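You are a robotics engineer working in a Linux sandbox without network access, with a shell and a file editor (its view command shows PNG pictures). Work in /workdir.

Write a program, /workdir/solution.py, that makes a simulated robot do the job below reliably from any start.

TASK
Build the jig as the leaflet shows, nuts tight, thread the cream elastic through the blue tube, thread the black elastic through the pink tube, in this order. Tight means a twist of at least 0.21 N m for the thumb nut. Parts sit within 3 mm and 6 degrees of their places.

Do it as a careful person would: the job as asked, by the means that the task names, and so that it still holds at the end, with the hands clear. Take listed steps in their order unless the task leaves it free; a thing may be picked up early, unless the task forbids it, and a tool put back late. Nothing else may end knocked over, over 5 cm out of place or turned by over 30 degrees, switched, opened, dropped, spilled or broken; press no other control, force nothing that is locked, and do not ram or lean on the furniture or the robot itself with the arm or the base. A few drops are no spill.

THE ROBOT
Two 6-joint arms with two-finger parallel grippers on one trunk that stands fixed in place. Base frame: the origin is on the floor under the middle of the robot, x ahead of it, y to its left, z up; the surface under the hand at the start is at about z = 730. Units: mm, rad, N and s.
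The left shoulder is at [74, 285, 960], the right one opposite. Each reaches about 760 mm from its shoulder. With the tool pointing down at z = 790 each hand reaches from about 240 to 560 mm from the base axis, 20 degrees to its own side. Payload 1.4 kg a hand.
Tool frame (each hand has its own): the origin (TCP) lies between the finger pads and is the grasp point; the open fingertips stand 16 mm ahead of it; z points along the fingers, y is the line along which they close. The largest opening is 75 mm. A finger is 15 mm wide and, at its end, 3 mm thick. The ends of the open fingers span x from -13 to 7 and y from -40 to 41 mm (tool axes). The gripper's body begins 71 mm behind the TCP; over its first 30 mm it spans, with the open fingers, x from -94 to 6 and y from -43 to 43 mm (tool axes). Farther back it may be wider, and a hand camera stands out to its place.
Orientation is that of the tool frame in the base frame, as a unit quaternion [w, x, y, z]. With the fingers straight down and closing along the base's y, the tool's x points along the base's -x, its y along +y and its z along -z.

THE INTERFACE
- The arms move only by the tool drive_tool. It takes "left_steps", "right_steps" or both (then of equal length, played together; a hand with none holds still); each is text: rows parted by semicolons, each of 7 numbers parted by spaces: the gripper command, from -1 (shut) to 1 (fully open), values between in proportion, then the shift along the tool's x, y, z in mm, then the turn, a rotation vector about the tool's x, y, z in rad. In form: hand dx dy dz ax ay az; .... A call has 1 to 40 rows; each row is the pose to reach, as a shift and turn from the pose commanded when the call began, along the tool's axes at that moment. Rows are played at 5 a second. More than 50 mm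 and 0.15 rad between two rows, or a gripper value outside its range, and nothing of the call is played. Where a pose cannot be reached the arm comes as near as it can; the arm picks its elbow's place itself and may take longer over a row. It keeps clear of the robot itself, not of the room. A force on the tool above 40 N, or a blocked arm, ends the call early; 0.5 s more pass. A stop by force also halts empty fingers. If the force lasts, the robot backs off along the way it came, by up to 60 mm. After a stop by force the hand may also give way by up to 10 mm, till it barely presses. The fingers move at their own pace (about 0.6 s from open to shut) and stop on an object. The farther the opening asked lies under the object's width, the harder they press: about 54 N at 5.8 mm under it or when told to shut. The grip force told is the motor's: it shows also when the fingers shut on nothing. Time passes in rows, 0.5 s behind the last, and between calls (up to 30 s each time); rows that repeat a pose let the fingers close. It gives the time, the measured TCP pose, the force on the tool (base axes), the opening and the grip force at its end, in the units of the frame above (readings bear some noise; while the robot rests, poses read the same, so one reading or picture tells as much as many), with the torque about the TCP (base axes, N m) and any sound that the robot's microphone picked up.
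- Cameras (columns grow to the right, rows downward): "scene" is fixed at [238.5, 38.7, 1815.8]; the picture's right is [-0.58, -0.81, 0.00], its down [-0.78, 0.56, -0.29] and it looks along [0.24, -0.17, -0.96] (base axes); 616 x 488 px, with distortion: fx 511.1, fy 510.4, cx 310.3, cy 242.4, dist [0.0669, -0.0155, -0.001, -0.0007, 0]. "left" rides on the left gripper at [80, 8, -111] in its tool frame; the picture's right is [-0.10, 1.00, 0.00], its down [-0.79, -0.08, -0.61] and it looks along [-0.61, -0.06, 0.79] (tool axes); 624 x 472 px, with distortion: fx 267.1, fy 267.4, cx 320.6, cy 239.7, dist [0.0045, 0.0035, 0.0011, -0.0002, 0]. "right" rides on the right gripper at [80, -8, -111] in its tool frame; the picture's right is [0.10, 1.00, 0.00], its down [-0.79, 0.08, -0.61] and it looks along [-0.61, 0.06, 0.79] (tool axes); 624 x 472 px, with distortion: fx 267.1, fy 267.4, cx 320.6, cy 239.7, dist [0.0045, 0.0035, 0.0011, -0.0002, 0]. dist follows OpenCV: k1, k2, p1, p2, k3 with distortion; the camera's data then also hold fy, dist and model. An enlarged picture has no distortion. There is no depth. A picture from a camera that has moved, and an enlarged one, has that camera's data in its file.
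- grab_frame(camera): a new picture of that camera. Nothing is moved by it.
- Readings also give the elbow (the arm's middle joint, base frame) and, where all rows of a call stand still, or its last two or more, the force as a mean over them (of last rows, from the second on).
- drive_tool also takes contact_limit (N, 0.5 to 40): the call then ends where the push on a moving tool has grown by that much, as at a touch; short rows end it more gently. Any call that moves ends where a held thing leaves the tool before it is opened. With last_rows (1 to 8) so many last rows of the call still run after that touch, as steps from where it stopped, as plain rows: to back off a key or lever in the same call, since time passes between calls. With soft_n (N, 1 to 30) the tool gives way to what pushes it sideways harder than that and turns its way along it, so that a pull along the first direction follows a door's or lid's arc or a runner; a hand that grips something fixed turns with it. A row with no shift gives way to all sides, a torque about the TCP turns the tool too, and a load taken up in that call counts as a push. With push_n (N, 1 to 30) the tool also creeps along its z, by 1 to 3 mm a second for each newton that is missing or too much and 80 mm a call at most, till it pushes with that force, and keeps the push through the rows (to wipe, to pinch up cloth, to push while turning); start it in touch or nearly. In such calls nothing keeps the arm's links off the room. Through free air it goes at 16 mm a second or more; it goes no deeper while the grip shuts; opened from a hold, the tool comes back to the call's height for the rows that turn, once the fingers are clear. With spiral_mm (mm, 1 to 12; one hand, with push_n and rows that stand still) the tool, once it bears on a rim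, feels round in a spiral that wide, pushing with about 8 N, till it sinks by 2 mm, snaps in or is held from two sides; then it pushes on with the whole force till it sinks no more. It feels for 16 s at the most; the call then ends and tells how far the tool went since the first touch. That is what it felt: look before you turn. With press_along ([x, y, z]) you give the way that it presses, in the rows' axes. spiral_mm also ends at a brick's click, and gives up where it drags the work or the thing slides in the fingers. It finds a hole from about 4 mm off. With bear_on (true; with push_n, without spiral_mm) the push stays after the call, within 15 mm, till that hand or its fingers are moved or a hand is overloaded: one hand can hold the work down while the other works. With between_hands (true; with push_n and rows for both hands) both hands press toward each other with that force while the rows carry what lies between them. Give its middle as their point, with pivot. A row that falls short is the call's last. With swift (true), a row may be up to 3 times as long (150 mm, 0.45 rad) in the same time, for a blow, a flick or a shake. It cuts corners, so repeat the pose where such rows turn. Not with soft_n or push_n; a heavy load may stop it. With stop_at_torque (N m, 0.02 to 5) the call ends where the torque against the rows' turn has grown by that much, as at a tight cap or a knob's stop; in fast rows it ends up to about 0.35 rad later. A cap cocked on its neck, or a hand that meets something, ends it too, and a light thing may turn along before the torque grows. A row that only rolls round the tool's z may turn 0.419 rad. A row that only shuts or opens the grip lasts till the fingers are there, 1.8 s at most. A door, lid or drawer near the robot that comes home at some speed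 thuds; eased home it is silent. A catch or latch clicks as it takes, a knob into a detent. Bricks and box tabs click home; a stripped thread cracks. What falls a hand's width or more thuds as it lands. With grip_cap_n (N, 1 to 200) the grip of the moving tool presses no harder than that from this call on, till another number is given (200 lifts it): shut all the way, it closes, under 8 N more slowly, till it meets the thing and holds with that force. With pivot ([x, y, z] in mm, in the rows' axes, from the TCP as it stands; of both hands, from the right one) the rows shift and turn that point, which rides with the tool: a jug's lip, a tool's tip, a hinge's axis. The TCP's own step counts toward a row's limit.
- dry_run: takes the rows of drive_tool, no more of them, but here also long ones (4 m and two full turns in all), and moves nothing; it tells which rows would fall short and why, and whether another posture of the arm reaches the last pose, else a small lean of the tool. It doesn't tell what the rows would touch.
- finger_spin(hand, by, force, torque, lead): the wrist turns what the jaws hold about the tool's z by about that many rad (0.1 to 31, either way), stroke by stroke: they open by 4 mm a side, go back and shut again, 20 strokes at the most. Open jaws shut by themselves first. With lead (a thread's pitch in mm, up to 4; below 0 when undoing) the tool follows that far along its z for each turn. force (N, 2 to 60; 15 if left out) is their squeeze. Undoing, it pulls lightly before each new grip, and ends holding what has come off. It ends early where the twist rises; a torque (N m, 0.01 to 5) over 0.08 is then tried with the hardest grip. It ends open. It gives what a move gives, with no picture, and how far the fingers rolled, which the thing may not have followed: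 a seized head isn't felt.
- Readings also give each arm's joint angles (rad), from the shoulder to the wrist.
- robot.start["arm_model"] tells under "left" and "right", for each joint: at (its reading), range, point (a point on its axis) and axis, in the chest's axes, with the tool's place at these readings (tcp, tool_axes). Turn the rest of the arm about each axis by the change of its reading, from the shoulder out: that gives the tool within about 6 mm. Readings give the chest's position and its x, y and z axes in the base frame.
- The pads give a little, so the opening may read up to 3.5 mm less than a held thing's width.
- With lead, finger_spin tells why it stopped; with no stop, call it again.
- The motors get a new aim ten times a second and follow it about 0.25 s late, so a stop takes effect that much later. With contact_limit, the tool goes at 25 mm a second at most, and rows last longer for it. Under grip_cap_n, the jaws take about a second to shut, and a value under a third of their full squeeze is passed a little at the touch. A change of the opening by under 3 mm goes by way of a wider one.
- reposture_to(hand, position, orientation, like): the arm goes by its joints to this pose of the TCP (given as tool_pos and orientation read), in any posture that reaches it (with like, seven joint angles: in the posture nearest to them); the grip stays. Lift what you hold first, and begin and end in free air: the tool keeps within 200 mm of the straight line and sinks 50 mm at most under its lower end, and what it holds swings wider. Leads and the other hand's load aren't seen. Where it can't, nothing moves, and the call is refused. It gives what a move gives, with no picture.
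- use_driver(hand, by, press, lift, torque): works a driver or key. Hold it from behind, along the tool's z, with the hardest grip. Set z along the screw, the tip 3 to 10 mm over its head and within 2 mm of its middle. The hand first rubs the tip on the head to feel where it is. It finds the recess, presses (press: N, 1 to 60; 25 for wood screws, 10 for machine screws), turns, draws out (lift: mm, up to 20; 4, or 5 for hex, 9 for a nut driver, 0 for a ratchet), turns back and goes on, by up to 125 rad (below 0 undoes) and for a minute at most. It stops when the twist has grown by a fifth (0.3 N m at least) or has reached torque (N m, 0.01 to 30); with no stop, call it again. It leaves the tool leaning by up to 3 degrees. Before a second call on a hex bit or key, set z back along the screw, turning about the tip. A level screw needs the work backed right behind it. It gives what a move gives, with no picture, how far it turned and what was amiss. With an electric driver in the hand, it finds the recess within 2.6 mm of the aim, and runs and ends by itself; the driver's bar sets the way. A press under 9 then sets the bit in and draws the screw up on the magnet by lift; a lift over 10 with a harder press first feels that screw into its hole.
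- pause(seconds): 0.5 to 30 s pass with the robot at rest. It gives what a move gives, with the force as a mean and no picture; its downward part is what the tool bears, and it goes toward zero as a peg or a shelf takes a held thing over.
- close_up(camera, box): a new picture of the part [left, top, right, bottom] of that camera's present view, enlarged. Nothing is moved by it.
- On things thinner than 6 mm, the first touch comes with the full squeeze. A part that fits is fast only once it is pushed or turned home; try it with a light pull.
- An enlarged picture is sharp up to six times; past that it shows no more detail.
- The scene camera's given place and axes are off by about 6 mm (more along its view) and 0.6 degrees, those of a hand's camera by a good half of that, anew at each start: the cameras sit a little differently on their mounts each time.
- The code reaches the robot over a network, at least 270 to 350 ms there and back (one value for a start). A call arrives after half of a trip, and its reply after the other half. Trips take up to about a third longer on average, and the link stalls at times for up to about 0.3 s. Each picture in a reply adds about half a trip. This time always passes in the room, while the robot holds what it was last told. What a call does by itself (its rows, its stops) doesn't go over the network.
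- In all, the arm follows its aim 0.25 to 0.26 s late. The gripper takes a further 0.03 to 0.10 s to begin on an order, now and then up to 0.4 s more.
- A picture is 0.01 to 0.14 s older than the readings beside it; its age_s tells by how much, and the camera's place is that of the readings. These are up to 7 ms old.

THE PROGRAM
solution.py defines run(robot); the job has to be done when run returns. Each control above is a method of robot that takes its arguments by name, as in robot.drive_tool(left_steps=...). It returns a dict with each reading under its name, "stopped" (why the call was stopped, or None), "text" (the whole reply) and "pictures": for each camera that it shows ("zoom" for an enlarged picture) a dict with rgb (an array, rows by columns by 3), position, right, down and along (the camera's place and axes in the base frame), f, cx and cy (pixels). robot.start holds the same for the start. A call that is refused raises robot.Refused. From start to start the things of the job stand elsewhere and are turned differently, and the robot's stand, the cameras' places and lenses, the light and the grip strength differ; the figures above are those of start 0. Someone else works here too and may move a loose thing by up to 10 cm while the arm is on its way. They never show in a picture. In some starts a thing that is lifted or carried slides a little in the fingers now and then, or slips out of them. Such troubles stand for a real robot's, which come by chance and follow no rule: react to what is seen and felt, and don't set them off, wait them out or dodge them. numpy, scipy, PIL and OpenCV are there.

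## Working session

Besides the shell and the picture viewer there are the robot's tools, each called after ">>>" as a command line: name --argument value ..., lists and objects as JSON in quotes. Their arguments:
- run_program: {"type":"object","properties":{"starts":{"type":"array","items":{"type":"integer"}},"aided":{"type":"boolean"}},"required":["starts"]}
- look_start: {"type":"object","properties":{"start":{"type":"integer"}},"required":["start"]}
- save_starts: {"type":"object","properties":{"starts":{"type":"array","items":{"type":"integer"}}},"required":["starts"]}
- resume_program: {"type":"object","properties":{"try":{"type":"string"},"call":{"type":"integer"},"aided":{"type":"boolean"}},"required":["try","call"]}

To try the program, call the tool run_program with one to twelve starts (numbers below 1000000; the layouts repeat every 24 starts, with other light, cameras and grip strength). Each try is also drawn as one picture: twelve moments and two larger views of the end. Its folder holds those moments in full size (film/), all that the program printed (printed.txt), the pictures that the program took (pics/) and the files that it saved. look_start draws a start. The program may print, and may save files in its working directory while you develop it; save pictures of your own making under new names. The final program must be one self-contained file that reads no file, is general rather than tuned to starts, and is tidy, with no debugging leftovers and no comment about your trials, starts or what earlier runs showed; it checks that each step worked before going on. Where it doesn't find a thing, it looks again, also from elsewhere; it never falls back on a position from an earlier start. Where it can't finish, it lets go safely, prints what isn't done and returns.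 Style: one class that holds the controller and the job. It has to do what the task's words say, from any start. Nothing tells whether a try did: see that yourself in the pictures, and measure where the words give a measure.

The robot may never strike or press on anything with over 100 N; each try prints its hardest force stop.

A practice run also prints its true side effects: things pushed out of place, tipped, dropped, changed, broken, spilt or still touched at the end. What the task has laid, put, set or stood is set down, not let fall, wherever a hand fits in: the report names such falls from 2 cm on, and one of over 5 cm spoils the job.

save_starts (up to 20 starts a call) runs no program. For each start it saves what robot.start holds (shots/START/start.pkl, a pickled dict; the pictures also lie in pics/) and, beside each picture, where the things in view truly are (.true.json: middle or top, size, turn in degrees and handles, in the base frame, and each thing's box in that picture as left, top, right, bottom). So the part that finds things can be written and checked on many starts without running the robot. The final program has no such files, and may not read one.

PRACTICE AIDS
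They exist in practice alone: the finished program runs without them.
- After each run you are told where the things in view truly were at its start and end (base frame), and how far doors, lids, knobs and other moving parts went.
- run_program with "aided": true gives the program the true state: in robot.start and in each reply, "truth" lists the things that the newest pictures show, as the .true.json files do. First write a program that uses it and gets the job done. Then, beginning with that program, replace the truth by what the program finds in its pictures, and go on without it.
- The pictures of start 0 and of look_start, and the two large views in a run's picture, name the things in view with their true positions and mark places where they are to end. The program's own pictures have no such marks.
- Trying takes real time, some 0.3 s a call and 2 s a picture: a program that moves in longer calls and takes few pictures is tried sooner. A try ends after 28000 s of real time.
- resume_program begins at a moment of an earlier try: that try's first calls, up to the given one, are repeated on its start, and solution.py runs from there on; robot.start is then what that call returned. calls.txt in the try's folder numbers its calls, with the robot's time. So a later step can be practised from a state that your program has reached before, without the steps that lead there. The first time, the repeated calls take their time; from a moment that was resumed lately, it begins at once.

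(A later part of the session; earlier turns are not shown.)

```bash
cd /workdir; ls runs | grep 030; ls runs/030_start0 2>/dev/null | head; cat dev/sum.py; python3 dev/sum.py 030 | cut -c1-230 | head -90; df -h /workdir | tail -1; free -m | head -2
```

```text
030_start0
030_start1
030_start10
030_start11
030_start2
030_start3
030_start4
030_start5
030_start6
030_start7
030_start8
030_start9
calls.pkl
log.txt
pics
printed.txt
solution.py
state_117.pkl
state_163.pkl
state_186.pkl
state_214.pkl
state_23.pkl
"""sum.py runprefix: short account of each try's log"""
import sys,glob,re
for d in sorted(glob.glob('/workdir/runs/%s*'%sys.argv[1])):
    try: L=open(d+'/log.txt').read().split('\n')
    except Exception: continue
    print('==',d.split('/')[-1], ' '.join('%s@%s/%s'%(l.split()[3][:5],l.split()[0].split('.')[0],l.split()[4]) for l in L if 'CHECKPOINT' in l), [l.split('END')[1][:9] for l in L if ' END ' in l])
    last=None
    for i,l in enumerate(L):
        if '!!' in l:
            m=l.split('!!')[1].split(' ',2)
            if m[2]!=last or '!!' not in L[i-1]: print('   ',l[:12],m[1],m[2])
            last=m[2]
        elif l.startswith('Traceback'): print('   ','\n    '.join(x for x in L[i:i+60] if x and not x.startswith(' ') and 'Traceback' not in x and ' #' not in x[:12])[:300]); print('   ',[x.strip()[-40:] for x in L[i:i+60] if x.startswith('  File') and 'inner' not in x][-3:])
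        elif 'TEXT' in l and 'torque grew' not in l and 'left the tool' not in l: print('   ',re.sub(r' +',' ',l)[:170])
== 030_start0 surve@63/23 set_b@90/34 lay_t@136/54 lay_t@175/72 slide@268/117 slide@358/163 fit_b@402/186 fit_b@451/214 []
     566.1 #265  run_down the thumb nut isn't between the fingers
     595.1 #280  locate_base the base wasn't found
     646.0 #294  locate_base the base wasn't found
== 030_start1 surve@65/23 set_b@89/34 lay_t@129/52 lay_t@167/69 slide@226/101 slide@286/131 fit_b@362/172 fit_b@427/205 screw@725/307 screw@1088/401 []
    1230.2 #442  aim_bodkin the cream elastic's bodkin couldn't be aimed at the pipe
    1234.9 #443  free_spot no free place for the cream elastic's bodkin
    1524.1 #548  take_bodkin the cream elastic's bodkin couldn't be taken up
    1528.2 #549  free_spot no free place for the cream elastic's bodkin
== 030_start10 surve@67/23 set_b@91/34 lay_t@147/62 lay_t@214/93 slide@272/123 slide@328/152 fit_b@366/171 fit_b@435/208 []
== 030_start11 surve@66/23 set_b@114/45 lay_t@152/63 lay_t@194/85 slide@260/120 slide@343/168 fit_b@391/196 fit_b@449/228 screw@737/317 screw@1092/404 threa@1403/502 threa@1573/555 [' cpu 192 ']
== 030_start2 surve@65/23 set_b@130/44 lay_t@171/62 lay_t@234/92 slide@316/134 slide@372/163 fit_b@409/183 fit_b@458/213 screw@783/322 screw@1181/424 threa@1432/499 threa@1607/554 [' cpu 207 ']
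== 030_start3 surve@63/23 set_b@153/56 lay_t@194/72 lay_t@252/100 slide@317/132 slide@403/176 fit_b@488/224 fit_b@533/250 screw@812/337 screw@1231/451 threa@1475/524 []
    1728.4 #602 TEXT drive_tool stops so far: 1, the hardest at 40 N | stopped in row 5 (right hand): the force on the tool passed its limit at 40 N (the readings are from af
    1730.8 #603 TEXT drive_tool stops so far: 1, the hardest at 40 N
    1735.4 #604 TEXT drive_tool stops so far: 1, the hardest at 40 N
    1742.1 #606 TEXT drive_tool stops so far: 1, the hardest at 40 N
    1742.1 #607  draw the black elastic's bodkin doesn't stand out of the pipe
    1748.6 #608 TEXT drive_tool stops so far: 1, the hardest at 40 N
    1756.2 #609 TEXT drive_tool stops so far: 1, the hardest at 40 N
    1761.7 #611 TEXT drive_tool stops so far: 1, the hardest at 40 N
    1770.6 #613 TEXT drive_tool stops so far: 1, the hardest at 40 N
    1775.6 #615 TEXT drive_tool stops so far: 1, the hardest at 40 N
    1778.5 #616 TEXT drive_tool stops so far: 1, the hardest at 40 N
    1786.0 #617 TEXT drive_tool stops so far: 1, the hardest at 40 N
    1792.4 #619 TEXT drive_tool stops so far: 1, the hardest at 40 N
    1792.4 #620  take_bodkin the black elastic's bodkin can't be reached
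    1796.3 #621 TEXT drive_tool stops so far: 1, the hardest at 40 N
    1802.3 #622 TEXT drive_tool stops so far: 1, the hardest at 40 N
    1809.6 #624 TEXT drive_tool stops so far: 1, the hardest at 40 N
    1809.6 #625  take_bodkin the black elastic's bodkin can't be reached
    1813.6 #626 TEXT drive_tool stops so far: 1, the hardest at 40 N
    1817.0 #627 TEXT drive_tool stops so far: 1, the hardest at 40 N
    1823.4 #629 TEXT drive_tool stops so far: 1, the hardest at 40 N
    1832.4 #631 TEXT drive_tool stops so far: 1, the hardest at 40 N
    1837.0 #633 TEXT drive_tool stops so far: 1, the hardest at 40 N
    1841.7 #635 TEXT drive_tool stops so far: 1, the hardest at 40 N
    1846.9 #637 TEXT drive_tool stops so far: 1, the hardest at 40 N
    1851.7 #639 TEXT drive_tool stops so far: 1, the hardest at 40 N
    1856.5 #641 TEXT drive_tool stops so far: 1, the hardest at 40 N
    1862.4 #643 TEXT drive_tool stops so far: 1, the hardest at 40 N
    1867.2 #645 TEXT drive_tool stops so far: 1, the hardest at 40 N
    1872.0 #647 TEXT drive_tool stops so far: 1, the hardest at 40 N
    1878.9 #649 TEXT drive_tool stops so far: 1, the hardest at 40 N
    1886.2 #651 TEXT drive_tool stops so far: 1, the hardest at 40 N
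    1886.2 #652  take_bodkin the black elastic's bodkin can't be reached
    1891.7 #653 TEXT drive_tool stops so far: 1, the hardest at 40 N
    1893.5 #654 TEXT drive_tool stops so far: 1, the hardest at 40 N
    1897.0 #655 TEXT drive_tool stops so far: 1, the hardest at 40 N
    1902.3 #657 TEXT drive_tool stops so far: 1, the hardest at 40 N
    1909.4 #659 TEXT drive_tool stops so far: 1, the hardest at 40 N
    1914.1 #661 TEXT drive_tool stops so far: 1, the hardest at 40 N
    1919.0 #663 TEXT drive_tool stops so far: 1, the hardest at 40 N
    1924.2 #665 TEXT drive_tool stops so far: 1, the hardest at 40 N
    1928.9 #667 TEXT drive_tool stops so far: 1, the hardest at 40 N
    1933.8 #669 TEXT drive_tool stops so far: 1, the hardest at 40 N
    1939.8 #671 TEXT drive_tool stops so far: 1, the hardest at 40 N
    1944.6 #673 TEXT drive_tool stops so far: 1, the hardest at 40 N
    1949.4 #675 TEXT drive_tool stops so far: 1, the hardest at 40 N
    1956.2 #677 TEXT drive_tool stops so far: 1, the hardest at 40 N
    1963.5 #679 TEXT drive_tool stops so far: 1, the hardest at 40 N
    1963.5 #680  take_bodkin the black elastic's bodkin can't be reached
    1968.8 #681 TEXT drive_tool stops so far: 1, the hardest at 40 N
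    1970.6 #682 TEXT drive_tool stops so far: 1, the hardest at 40 N
    1974.1 #683 TEXT drive_tool stops so far: 1, the hardest at 40 N
== 030_start4 surve@60/23 set_b@179/58 lay_t@229/80 lay_t@263/97 slide@348/143 slide@405/174 fit_b@488/213 fit_b@544/246 screw@865/355 screw@1303/475 threa@1533/546 threa@1729/609 [' cpu 243 ']
     424.4 #182  travel no clear way for the right arm
     427.4 #183  travel no clear way for the right arm
     427.4 #183  travel no clear way for the right arm
     432.2 #184  travel no clear way for the right arm
     432.2 #184  travel no clear way for the right arm
     436.8 #185  travel no clear way for the right arm
     436.8 #185  travel no clear way for the right arm
== 030_start5 surve@66/23 set_b@66/23 lay_t@120/49 lay_t@164/68 slide@227/101 slide@292/135 fit_b@340/161 fit_b@376/181 screw@655/270 screw@976/357 []
    1393.7 #494  draw the cream elastic's bodkin couldn't be drawn through
    1641.2 #587  draw the cream elastic's bodkin couldn't be drawn through
    1914.0 #688  draw the cream elastic's bodkin couldn't be drawn through
== 030_start6 surve@66/23 set_b@120/45 lay_t@154/60 lay_t@196/79 slide@257/108 slide@323/140 fit_b@375/166 []
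     480.3 #220  take no clamp bar could be taken up
     557.0 #263  take no clamp bar could be taken up
     633.0 #306  take no clamp bar could be taken up
     708.8 #348  take no clamp bar could be taken up
     783.5 #390  take no clamp bar could be taken up
== 030_start7 surve@64/23 set_b@245/109 lay_t@308/138 lay_t@357/160 [' cpu 177 ']
     245.8 #109  set_base_right the base couldn't be brought within reach
     530.4 #247 TEXT drive_tool right hand out of reach, approached as far as the arm can: row 22 (row 22: the arm would meet the robot's body; short by 7.0 mm and 0.052 rad)
     533.5 #249 TEXT drive_tool right hand out of reach, approached as far as the arm can: row 2 (row 2: the arm would meet the robot's body; short by 15.0 mm and 0.035 rad)
     535.2 #250  travel the right arm was stopped on its way
     701.2 #335 TEXT drive_tool right hand out of reach, approached as far as the arm can: row 29 (row 29: the arm would meet the robot's body; short by 5.0 mm and 0.052 rad)
     704.2 #337 TEXT drive_tool right hand out of reach, approached as far as the arm can: row 2 (row 2: the arm would meet the robot's body; short by 4.0 mm and 0.017 rad)
/dev/vda        252G  3.8G   78G   5% /
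               total        used        free      shared  buff/cache   available
Mem:            3984         391        3251          13         572        3593
```

```bash
cd /workdir; wc -l dev/*.py; ls runs | tail -20
```

```text
    63 dev/arm.py
    81 dev/basic.py
   331 dev/build.py
    83 dev/calib.py
   138 dev/calib_job.py
    14 dev/calls.py
    21 dev/consts.py
     9 dev/crop.py
   206 dev/detect.py
    22 dev/e1.py
    31 dev/e2.py
    32 dev/e3.py
    34 dev/e4.py
    31 dev/e5.py
    37 dev/e6.py
     4 dev/ed.py
    19 dev/evaldet.py
   297 dev/job.py
   133 dev/kin.py
    32 dev/load.py
    50 dev/main.py
     9 dev/mont.py
    20 dev/off.py
   329 dev/pick.py
    67 dev/plan.py
     6 dev/script.py
     6 dev/script_main.py
   218 dev/shapes.py
    17 dev/show.py
    14 dev/sum.py
   290 dev/thread.py
   146 dev/trace.py
   284 dev/vision.py
  3074 total
027_start1
027_start2
027_start3
027_start4
027_start5
028_start5
029_start0
029_start1
030_start0
030_start1
030_start10
030_start11
030_start2
030_start3
030_start4
030_start5
030_start6
030_start7
030_start8
030_start9
```

```bash
cd /workdir/dev; cat consts.py arm.py plan.py job.py main.py
```

```text
KIT = {"blue": 1, "pink": 1, "pipe": 2, "bar": 2, "nut": 2}
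NAMES = {"blue": "blue tube", "pink": "pink tube", "pipe": "guide pipe", "bar": "clamp bar", "nut": "thumb nut",
         "red": "cream elastic's bodkin", "yellow": "black elastic's bodkin"}
BODKINS = ("red", "yellow")
GRIPPED = {"blue": 44, "pink": 44, "pipe": 25, "bar": 12, "nut": 16, "red": 4.5, "yellow": 4.5}
SCAN = {"right": [(0.45, 270, 990, 0.03), (0.45, 400, 1000, -0.3), (-0.2, 400, 1000, -0.3), (-0.45, 280, 990, 0.03)],
        "left": [(0.0, 280, 990, 0.0), (-0.3, 400, 990, -0.35), (-0.65, 300, 990, 0.0)]}
CALIBRATION = {"right": [(180, -45, 0, 320), (100, -10, -0.45, 300), (100, 25, -0.35, 300), (180, -22, 0, 300),
                         (260, -10, 0.45, 300), (260, 25, 0.35, 300)],
               "left": [(140, -22, -0.35, 300), (100, -35, -0.35, 300), (240, -10, 0.7, 300), (200, -58, 0.35, 310),
                        (240, -58, 0.1, 320), (120, -20, -0.7, 460), (240, -50, 0.7, 520), (235, -58, 0.7, 440)]}
LEEWAYS = sorted(np.mgrid[-20:21:20, -30:21:10, -0.4:0.41:0.2, -40:121:40].reshape(4, -1).T,
                 key=lambda v: np.linalg.norm(v / [25, 12, 0.4, 50]))
TUBE_LEAN = 0.22
TIGHT = 0.33  # N m as read, which holds up to 0.1 N m of the wrist's own friction
SEAT_SEARCH = {"blue": ([1.5, 1.5, 2, 0.03, 0.03, 1e-3], (0,)), "pink": ([1.5, 1.5, 2, 0.03, 0.03, 1e-3], (0,)),
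               "pipe": ([0.8, 0.8, 2, 0.01, 0.01, 1e-3], (0, 3, -3, -6, -9, -12, -15)),
               "bar": ([0.8, 0.8, 1.5, 0.02, 0.02, 0.1], (0, -3, -7, -12, -18)),
               "nut": ([0.3, 0.3, 1.2, 0.005, 0.005, 1e-3], (0, 2.5, 5, 7.5))}


# ---------------------------------------------------------------- the controller and the job

BAND = np.array([[-6, -24, -13, -11, -8, -10], [5, 13, 13, 11, 8, 10]]) / 1e3
JUMP = np.array([2.5, 4.0, 3.5, 2.5, 2.5, 2.5]) / 1e3
BACK_OFF = np.array([25, -55, -40, 50, 45, 50]) / 1e3
SHOULDER, ROLL = 1, 5
OTHER = {"right": "left", "left": "right"}
GRID = np.stack(np.meshgrid(np.arange(120, 860, 5.0), np.arange(-800, 400, 5.0), [TABLE], indexing="ij"), -1)[:, :, 0]


class Trouble(Exception):
    """A step didn't work out."""


class Part:
    """A loose part: its kind, its pose as last seen, and its place in the jig once it sits there."""

    def __init__(self, kind, T):
        self.kind, self.shape, self.T, self.seat = kind, SHAPES[kind], T, None

    @property
    def upright(self):
        return abs(self.T[2, 2]) > 0.7

    def points(self, T=None):
        return apply(self.T if T is None else T, self.shape.cloud)


def between(A, B, t):
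    return pose(A[:3, :3] @ rot(t * rotvec(A[:3, :3].T @ B[:3, :3])), A[:3, 3] + t * (B[:3, 3] - A[:3, 3]))


def gap(A, B):
    """Distance and angle between two poses."""
    cos = (np.trace(A[:3, :3].T @ B[:3, :3]) - 1) / 2
    return np.linalg.norm(A[:3, 3] - B[:3, 3]), np.arccos(np.clip(cos, -1, 1))


def straight(A, B, step=20.0):
    """Poses on the way from A (left out) to B."""
    far, turn = gap(A, B)
    n = int(max(far / step, turn / 0.12)) + 1
    return [between(A, B, (i + 1) / n) for i in range(n)]


def bearing(hand, point):
    """Azimuth and level distance of a point from the hand's shoulder."""
    v = (point - shoulder(hand))[:2]
    return azimuth(v), np.linalg.norm(v)


def post(hand, outward, reach, height, tilt=0.0):
    """A pose in the arm's own plane, the camera toward the robot; outward is away from the other arm."""
    a = -SIDE[hand] * outward
    return pose(hand_frame(a + np.pi, tilt), shoulder(hand) * [1, 1, 0] + reach * heading(a) + height * UP)


def look_pose(hand, target, side, tilt, distance, lean=0.0):
    """A pose from which the camera sees the target well clear of the fingers."""
    R = hand_frame(side, tilt) @ rx(lean)
    return pose(R, target - R @ ([80, -8 * SIDE[hand], -111] + distance * unit([-0.225, 0.02 * SIDE[hand], 1.087])))


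def level(T, like):
    """T with no more tilt than like has."""
    return pose(rz(rotvec(T[:3, :3] @ like[:3, :3].T)[2]) @ like[:3, :3], T[:3, 3])


def facing(T, G, kind):
    """The same pose of a symmetric part, told so that its y is the closing line and its length leads to the camera."""
    R = G[:3, :3].T @ T[:3, :3]
    if kind in BODKINS:
        return T
    if kind == "bar":
        return T @ pose(max([np.eye(3), rx(np.pi), ry(np.pi), rz(np.pi)], key=lambda C: np.trace((R @ C)[:2, :2])))
    flip = rx(np.pi) if kind != "nut" and R[0, 2] < 0 else np.eye(3)
    return T @ pose(flip @ rz(np.arctan2(-(R @ flip)[1, 0], (R @ flip)[1, 1])))


def squared(grip, kind):
    """The pose in the hand that the flat pads force on a part: centred, its long axis across the closing line."""
    long = 0 if kind in ("bar", *BODKINS) else 2
    axis = grip[:3, long]
    flat = unit(axis * [1, 0, 1])
    turn = rot(np.cross(axis, flat) / np.sinc(np.arccos(np.clip(axis @ flat, -1, 1)) / np.pi))
    pad = np.array([0, 0, 10.0])
    return pose(turn @ grip[:3, :3], (pad + turn @ (grip[:3, 3] - pad)) * [1, 0, 1])


FOOTPRINT = np.array([(x, y, 0) for x in np.linspace(-65, 65, 9) for y in np.linspace(-80, 80, 11)])


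def in_the_way(cloud, way):
    """Whether the base, at any of these poses, comes near the points."""
    return any((np.abs(apply(inv(B), cloud)[:, :2]) < [65 + 24, 80 + 24]).all(1).any() for B in way)


def drag_path(A, B):
    """The base's poses from A to B; it turns mostly toward the end."""
    n = len(straight(A, B, 15))
    return [pose(between(A, B, t ** 1.5)[:3, :3], between(A, B, t)[:3, 3]) for t in np.arange(1, n + 1) / n]


def exit_side(B):
    """Azimuth, in the base's own axes, of the pipes' end that is toward the right arm."""
    return 0.0 if B[1, 0] < 0 else np.pi


def robot_side(B):
    """Azimuth, in the base's own axes, of its long side's direction that is toward the robot."""
    return np.pi / 2 * np.sign(B[:2, 1] @ (shoulder("right") - B[:3, 3])[:2])


def lane_seat(y, side=0.0, lean=0.0):
    """A tube's or pipe's pose in the base, its axis toward side, rolled away from the studs by lean."""
    return pose(rx(-np.sign(y) * lean) @ hand_frame(side, np.pi / 2), [0, y, AXIS_Z])


def tube_poses(y, side):
    """The hand's usual poses, in the base's axes, when it lays a tube."""
    T = lane_seat(y, side, TUBE_LEAN) @ pose(ry(np.radians(-55)), [10, 0, 0])
    return [T, moved(T, 55 * UP)]


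def pipe_poses(y):
    """The hand's usual poses, in the base's axes, when it slides a pipe in."""
    return [pose(hand_frame(0, tilt), [x, y, z]) for x, z, tilt in
            ((-120, 80, 0.44), (-118, 66, 0.44), (-88, 66, 0.44), (-57, 66, 0.44), (-85, 100, 0), (-50, 54, 0))]


class Job:
    def __init__(self, robot):
        self.robot, self.reply = robot, robot.start
        self.lens = {h: {k: robot.start["pictures"][h][k] for k in ("f", "cx", "cy")} for h in SIDE}
        self.cal = Calibration({h: inv(self.reading(h)) @ camera_pose(robot.start["pictures"][h]) for h in SIDE})
        self.aim = {h: self.joints(h) for h in SIDE}
        self.lag = {h: np.zeros(6) for h in SIDE}
        self.opening = {h: 75.0 for h in SIDE}
        self.tint = {h: None for h in SIDE}
        self.calibrated = {h: False for h in SIDE}
        self.held = {h: None for h in SIDE}
        self.in_hand = {h: None for h in SIDE}
        self.parts, self.base_known, self.rounds, self.site = [], False, 0, None
        self.room = np.full(GRID.shape[:2], 1e3)
        self.free = {h: np.zeros(GRID.shape[:2], bool) for h in SIDE}
        self.fixtures = {h: np.zeros((0, 3)) for h in SIDE}
        self.fed = set()

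    # ------------------------------------------------------------ readings

    def reading(self, hand):
        w, x, y, z = self.reply[hand + "_orientation"]
        return pose(Rotation.from_quat([x, y, z, w]).as_matrix(), self.reply[hand + "_tool_pos"])

    def joints(self, hand):
        q = inverse(hand, self.reading(hand))
        return np.delete(self.reply[hand + "_joint angles"], 2) if q is None else q

    def tool(self, hand):
        return self.cal.tool(hand, self.joints(hand))

    def width(self, hand):
        return self.reply[hand + "_width"]

    # ------------------------------------------------------------ moving

    def play(self, hand, aims, hold=2, step=46.0, **options):
        """Send the motors through these joint aims. False where the rows were cut short."""
        poses, last = [], self.aim[hand]
        for aim in aims:
            far, turn = gap(forward(hand, last), forward(hand, aim))
            n = int(max(far / step, turn / 0.135)) + 1
            poses += [last + (aim - last) * (i + 1) / n for i in range(n)]
            last = aim
        poses += [last] * hold
        for first in range(0, len(poses), 40):
            back, chunk = inv(forward(hand, self.aim[hand])), poses[first:first + 40]
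            rows = [[self.opening[hand] / 37.5 - 1, *untwist(back @ forward(hand, q))] for q in chunk]
            text = ";".join(" ".join("%.4f" % v for v in row) for row in rows)
            self.reply = self.robot.drive_tool(**{hand + "_steps": text}, **options)
            self.aim[hand] = chunk[-1]
            if self.reply["stopped"] or "out of reach" in self.reply["text"]:
                self.resync(hand)
                self.check_hold(hand)
                return False
        return True

    def resync(self, hand):
        self.aim[hand], self.lag[hand] = self.joints(hand), np.zeros(6)

    def follow(self, hand, poses, touching=False, **options):
        """Pass through true tool poses, each joint's aim leading by what its friction holds back."""
        q, lag, aims = self.joints(hand), self.lag[hand], []
        for T in poses:
            goal = self.cal.readings(hand, T)
            if goal is None:
                raise Trouble("a pose is out of reach")
            lag, q = np.clip(lag + 20 * (goal - q), *BAND), goal
            aims.append(goal + lag)
        self.lag[hand] = lag
        done = self.play(hand, aims, **options)
        if done and not touching:
            self.aim[hand] = self.aim[hand] + 0.5 * np.clip(self.joints(hand) - q, -0.02, 0.02)
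        return done

    def line(self, hand, T, step=30.0, **options):
        return self.follow(hand, straight(self.tool(hand), T, step), **options)

    def settle(self, hand, T, within=1.0, point=(0, 0, 10), weights=np.eye(3), tries=4, lever=60.0):
        """Trim the pose. Joints stick and jump, so only those are moved that gain more than they scatter."""

        def miss(q):
            now = self.cal.tool(hand, q)
            return np.r_[weights @ (apply(T, point) - apply(now, point)), lever * rotvec(T[:3, :3] @ now[:3, :3].T)]

        for _ in range(tries):
            q, lag = self.joints(hand), self.lag[hand]
            error = miss(q)
            J = np.column_stack([(error - miss(q + 1e-4 * e)) / 1e-4 for e in np.eye(6)])
            least, choice = max(error @ error - within ** 2, 0), None
            for bits in range(1, 64):
                used = np.array([bits >> i & 1 for i in range(6)], bool)
                change = np.zeros(6)
                change[used] = np.linalg.lstsq(J[:, used], error, rcond=None)[0]
                scatter = JUMP * used * np.where(change * lag > 0, 1.0, 1.3)
                left = np.sum((error - J @ change) ** 2) + np.sum((J * scatter) ** 2) * 0.6
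                if left < least:
                    least, choice = left, change
            if choice is None:
                break
            self.lag[hand] = np.where(choice == 0, lag, np.where(choice > 0, BAND[1], BAND[0]))
            self.play(hand, [self.aim[hand] + choice + 0.85 * (self.lag[hand] - lag)], hold=2)
        return np.linalg.norm(miss(self.joints(hand))[:3])

    def land(self, hand, aim):
        """Come down on this aim with every joint from a set side, as then friction stops them alike each time."""
        self.play(hand, [aim + BACK_OFF, aim + BACK_OFF, aim])
        self.lag[hand] = np.where(BACK_OFF > 0, *BAND)

    def swing(self, hand, joint, point):
        """The way (mm per rad) that a point of the tool takes when this joint alone turns."""
        turned = self.cal.tool(hand, self.joints(hand) + 1e-3 * np.eye(6)[joint])
        return (apply(turned, point) - apply(self.tool(hand), point)) * 1e3

    def nudge(self, hand, joint, change, rows=2):
        """Turn one joint alone: with the others at rest, the tool's way is known."""
        start, lag = self.aim[hand], 0.4 * self.lag[hand]
        lag[joint] = BAND[int(change > 0), joint]
        change, self.lag[hand] = change * np.eye(6)[joint] + lag - self.lag[hand], lag
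        return self.play(hand, [start + change * (i + 1) / rows for i in range(rows)], hold=3)

    def nod(self, hand, depth):
        self.nudge(hand, SHOULDER, -depth / self.swing(hand, SHOULDER, (0, 0, 10))[2])

    def fingers(self, hand, opening, **options):
        self.opening[hand] = float(np.clip(opening, 0, 75))
        self.play(hand, [], hold=2, **options)
        return self.width(hand)

    # ------------------------------------------------------------ finding a way

    def things(self, *skip):
        """Shape and pose of all that is known to lie about."""
        found = [(p.shape, p.T) for p in self.parts if p not in skip and p not in self.held.values()]
        return found + ([(SHAPES["base"], self.cal.base())] if self.base_known and "base" not in skip else [])

    def obstacles(self, hand, *skip):
        other = self.tool(OTHER[hand])
        points = [apply(T, shape.cloud) for shape, T in self.things(*skip)]
        return np.vstack(points + [*self.fixtures.values(), apply(other, HAND.cloud[::6]), apply(other, hand_corners(75))])

    def clearance(self, hand, T, points, opening=None, floor=TABLE):
        """Least distance of the hand at T, and of what it holds, from the points, the floor and the trunk."""
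        opening = self.width(hand) if opening is None else opening
        corners = apply(T, hand_corners(opening))
        room = min(corners[:, 2].min() - floor, body_distance(hand, T, corners), 40.0)
        local = apply(inv(T), points[np.abs(points - T[:3, 3]).max(1) < 260])
        near = local[(np.abs(local - [0, 0, -90]) < [145, 105, 150]).all(1)]
        if len(near):
            room = min(room, hand_distance(near, opening).min())
        if self.held[hand]:
            shape, grip = self.held[hand].shape, self.in_hand[hand]
            near = apply(inv(grip), local[np.abs(local - grip[:3, 3]).max(1) < shape.radius + 40])
            room = min(room, apply(T @ grip, shape.corners)[:, 2].min() - floor, shape.distance(near).min(initial=40))
        return room

    def slack(self, hand, T):
        q = self.cal.readings(hand, T)
        return -1.0 if q is None else min(slack(hand, T), slack(hand, forward(hand, q)))

    def raised(self, hand, T, level):
        """T lifted till the hand and its load are above that level, and drawn in as far as reach demands."""
        low = apply(T, hand_corners(self.width(hand)))[:, 2].min()
        if self.held[hand]:
            low = min(low, apply(T @ self.in_hand[hand], self.held[hand].shape.corners)[:, 2].min())
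        inward = -heading(bearing(hand, T[:3, 3])[0])
        for pull in (0, 20, 45, 80, 120, -30, -60):
            up = moved(T, max(level - low, 0) * UP + pull * inward)
            if self.slack(hand, up) > 0.03:
                return up
        return T

    def sweep(self, hand, A, B):
        """Poses from A to B with all joints turning evenly."""
        a, b = inverse(hand, A), inverse(hand, B)
        if a is None or b is None:
            return straight(A, B)
        fine = [forward(hand, a + (b - a) * t) for t in np.linspace(0, 1, 9)]
        far, turn = np.max([gap(x, y) for x, y in zip(fine, fine[1:])], 0) * 8
        n = int(max(far / 38, turn / 0.12)) + 1
        return [forward(hand, a + (b - a) * (i + 1) / n) for i in range(n)]

    def route(self, hand, goal):
        """The lowest way to the goal that keeps clear of everything known."""
        start, points = self.tool(hand), self.obstacles(hand)
        ends = [(T, self.clearance(hand, T, points)) for T in (start, goal)]
        best, best_room = None, -np.inf
        for level in (0, 765, 800, 850, 885, 920, None):
            stops = [self.raised(hand, T, 885 if level is None else level) for T in (start, goal)]
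            if level is None:
                stops.insert(1, post(hand, -SIDE[hand] * bearing(hand, start[:3, 3] / 2 + goal[:3, 3] / 2)[0], 320, 980))
            path = straight(start, stops[0], 30)
            for A, B in zip(stops, stops[1:]):
                path += self.sweep(hand, A, B)
            path += straight(stops[-1], goal, 30)
            room = np.inf
            for A, B in zip([start] + path, path):
                for T in (between(A, B, 0.5), B):
                    wanted = min([18] + [spare - 1 + 0.12 * gap(T, end)[0] for end, spare in ends])
                    room = min(room, self.clearance(hand, T, points) - wanted, 1e3 * self.slack(hand, T) + 40)
                if room <= best_room:
                    break
            if room > best_room:
                best, best_room = path, room
            if room >= 0:
                break
        if best_room < -12:
            raise Trouble("no clear way for the " + hand + " arm")
        return [B for A, B in zip([start] + best, best) if max(gap(A, B)) > 1e-3] or [goal]

    def travel(self, hand, goal, **options):
        for _ in range(2):
            if self.follow(hand, self.route(hand, goal), **options):
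                return
            self.line(hand, self.raised(hand, self.tool(hand), 860))
        raise Trouble("the " + hand + " arm was stopped on its way")

    def park(self, hand):
        self.travel(hand, post(hand, 0.45, 260, 990), hold=0)

    # ------------------------------------------------------------ looking

    def look(self, hand, points=None, margin=20.0):
        """A picture of the hand's camera, enlarged on the points with that much (mm) around them."""
        lens, size = self.lens[hand], np.array([624.0, 472.0])
        lo, hi = np.zeros(2), size
        if points is not None:
            near = apply(inv(self.cal.camera(hand, self.joints(hand))), np.reshape(points, (-1, 3)))
            depth = np.maximum(near[:, 2:], 40)
            uv, pad = lens["f"] * near[:, :2] / depth + [lens["cx"], lens["cy"]], lens["f"] * margin / depth
            lo, hi = np.clip((uv - pad).min(0), 0, size), np.clip((uv + pad).max(0), 0, size)
            half = size * np.clip(((hi - lo) / size).max(), 1 / 6, 1) / 2
            middle = np.clip((lo + hi) / 2, half, size - half)
            lo, hi = middle - half, middle + half
        picture = self.robot.close_up(camera=hand, box=[int(round(v)) for v in (*lo, *hi)])["pictures"]["zoom"]
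        q = inverse(hand, camera_pose(picture) @ inv(self.cal.given[hand]))
        q = self.joints(hand) if q is None else q
        view = View(picture, hand, q, self.width(hand), self.cal.mount(hand), self.cal.camera(hand, q), self.tint[hand])
        if self.tint[hand] is None:
            self.tint[hand] = view.table
        return view

    def repose(self, view):
        view.cam, view.mount = self.cal.camera(view.hand, view.joints), self.cal.mount(view.hand)

    def viewpoint(self, hand, target, distance, toward=None, steep=0.95):
        """Go where the camera sees the target from about that elevation, and from the azimuth toward."""
        q, points, choices = self.joints(hand), self.obstacles(hand), []
        for side in bearing(hand, target)[0] + np.pi + np.linspace(-1.8, 1.8, 13):
            for tilt in np.radians([-55, -40, -25, -10, 5, 20, 35]):
                for lean in (0, -0.4, 0.4):
                    T = look_pose(hand, target, side, tilt, distance, lean)
                    goal = inverse(hand, T)
                    if goal is not None:
                        eye = unit(apply(T, [80, 0, -111]) - target)
                        cost = 0.25 * np.abs(goal - q).max() + 2 * abs(np.arcsin(eye[2]) - steep) + 0.3 * abs(lean)
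                        if toward is not None:
                            cost += 1.5 * abs(wrap(azimuth(eye) - toward)) * np.cos(steep)
                        choices.append((cost, T))
        for _, T in sorted(choices, key=lambda c: c[0]):
            if self.slack(hand, T) > 0.06 and self.clearance(hand, T, points) > 20:
                return self.travel(hand, T)
        raise Trouble("no place to look from")

    def jig(self):
        """The base's shape with all that sits in it."""
        return SHAPES["base"].carrying([(p.shape, p.seat) for p in self.parts if p.seat is not None])

    def base_in(self, view, doubt=0.0):
        """Take in a sight of the base. Gives its pose as this view has it, or None."""
        others = [(p.shape, p.T) for p in self.parts if p.seat is None and p not in self.held.values()]
        fit = find_base(view, self.jig(), self.cal.base(), doubt, others + self.loads(), self.calibrated[view.hand])
        if fit.score < 0.5:
            return None
        seen = inv(view.cam) @ fit.T
        if self.cal.see_base(view, fit) > 5:
            self.cal.set_base(fit.T, 10.0)
            self.cal.see_base(view, fit)
        self.repose(view)
        for part in self.parts:
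            if part.seat is not None:
                part.T = self.cal.base() @ part.seat
        return view.cam @ seen

    def loads(self):
        return [(self.held[h].shape, self.tool(h) @ self.in_hand[h]) for h in SIDE if self.held[h]]

    def check_hold(self, hand):
        """Raise where the fingers have lost their part."""
        part = self.held[hand]
        if part and self.width(hand) < 0.5 * GRIPPED[part.kind]:
            part.T = self.tool(hand) @ self.in_hand[hand]
            part.T[2, 3] = TABLE + 20
            self.held[hand] = None
            raise Trouble("the " + NAMES[part.kind] + " slipped out of the fingers")

    # ------------------------------------------------------------ the job as a whole

    def free_hands(self):
        """Set down what the hands hold, and lift them clear."""
        for hand in SIDE:
            try:
                self.check_hold(hand)
                if self.held[hand]:
                    self.line(hand, moved(self.tool(hand), 40 * UP))
                    self.put_down(hand)
                elif self.tool(hand)[2, 3] < TABLE + 130:
                    self.line(hand, moved(self.tool(hand), 50 * UP))
            except Trouble as trouble:
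                print(trouble)

    def persist(self, step, *args):
        """Do a step; where it goes wrong, tidy up and begin it again."""
        for tries_left in range(5, -1, -1):
            try:
                return step(*args)
            except Trouble as trouble:
                print(trouble)
                self.free_hands()
                if not tries_left:
                    raise

    def work(self):
        steps = [("find the parts", self.survey), ("bring the base within reach", self.set_base_right),
                 ("lay in the blue tube", self.lay_tube, "blue", -LANE_Y), ("lay in the pink tube", self.lay_tube, "pink", LANE_Y),
                 ("slide a pipe into the blue tube", self.slide_pipe, -LANE_Y), ("slide a pipe into the pink tube", self.slide_pipe, LANE_Y),
                 ("fit the first bar", self.fit_bar, STUD_X), ("fit the second bar", self.fit_bar, -STUD_X),
                 ("tighten the first nut", self.screw_nut, STUD_X), ("tighten the second nut", self.screw_nut, -STUD_X),
                 ("thread the cream elastic", self.thread, "red", -LANE_Y), ("thread the black elastic", self.thread, "yellow", LANE_Y)]
        while steps:
            try:
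                self.persist(*steps[0][1:])
            except Trouble:
                break
            steps.pop(0)
        for hand in SIDE:
            try:
                self.park(hand)
            except Trouble as trouble:
                print(trouble)
        print("Not done: " + ", ".join(step[0] for step in steps) + "." if steps else "The jig is built and threaded.")


def run(robot):
    Job(robot).work()
```

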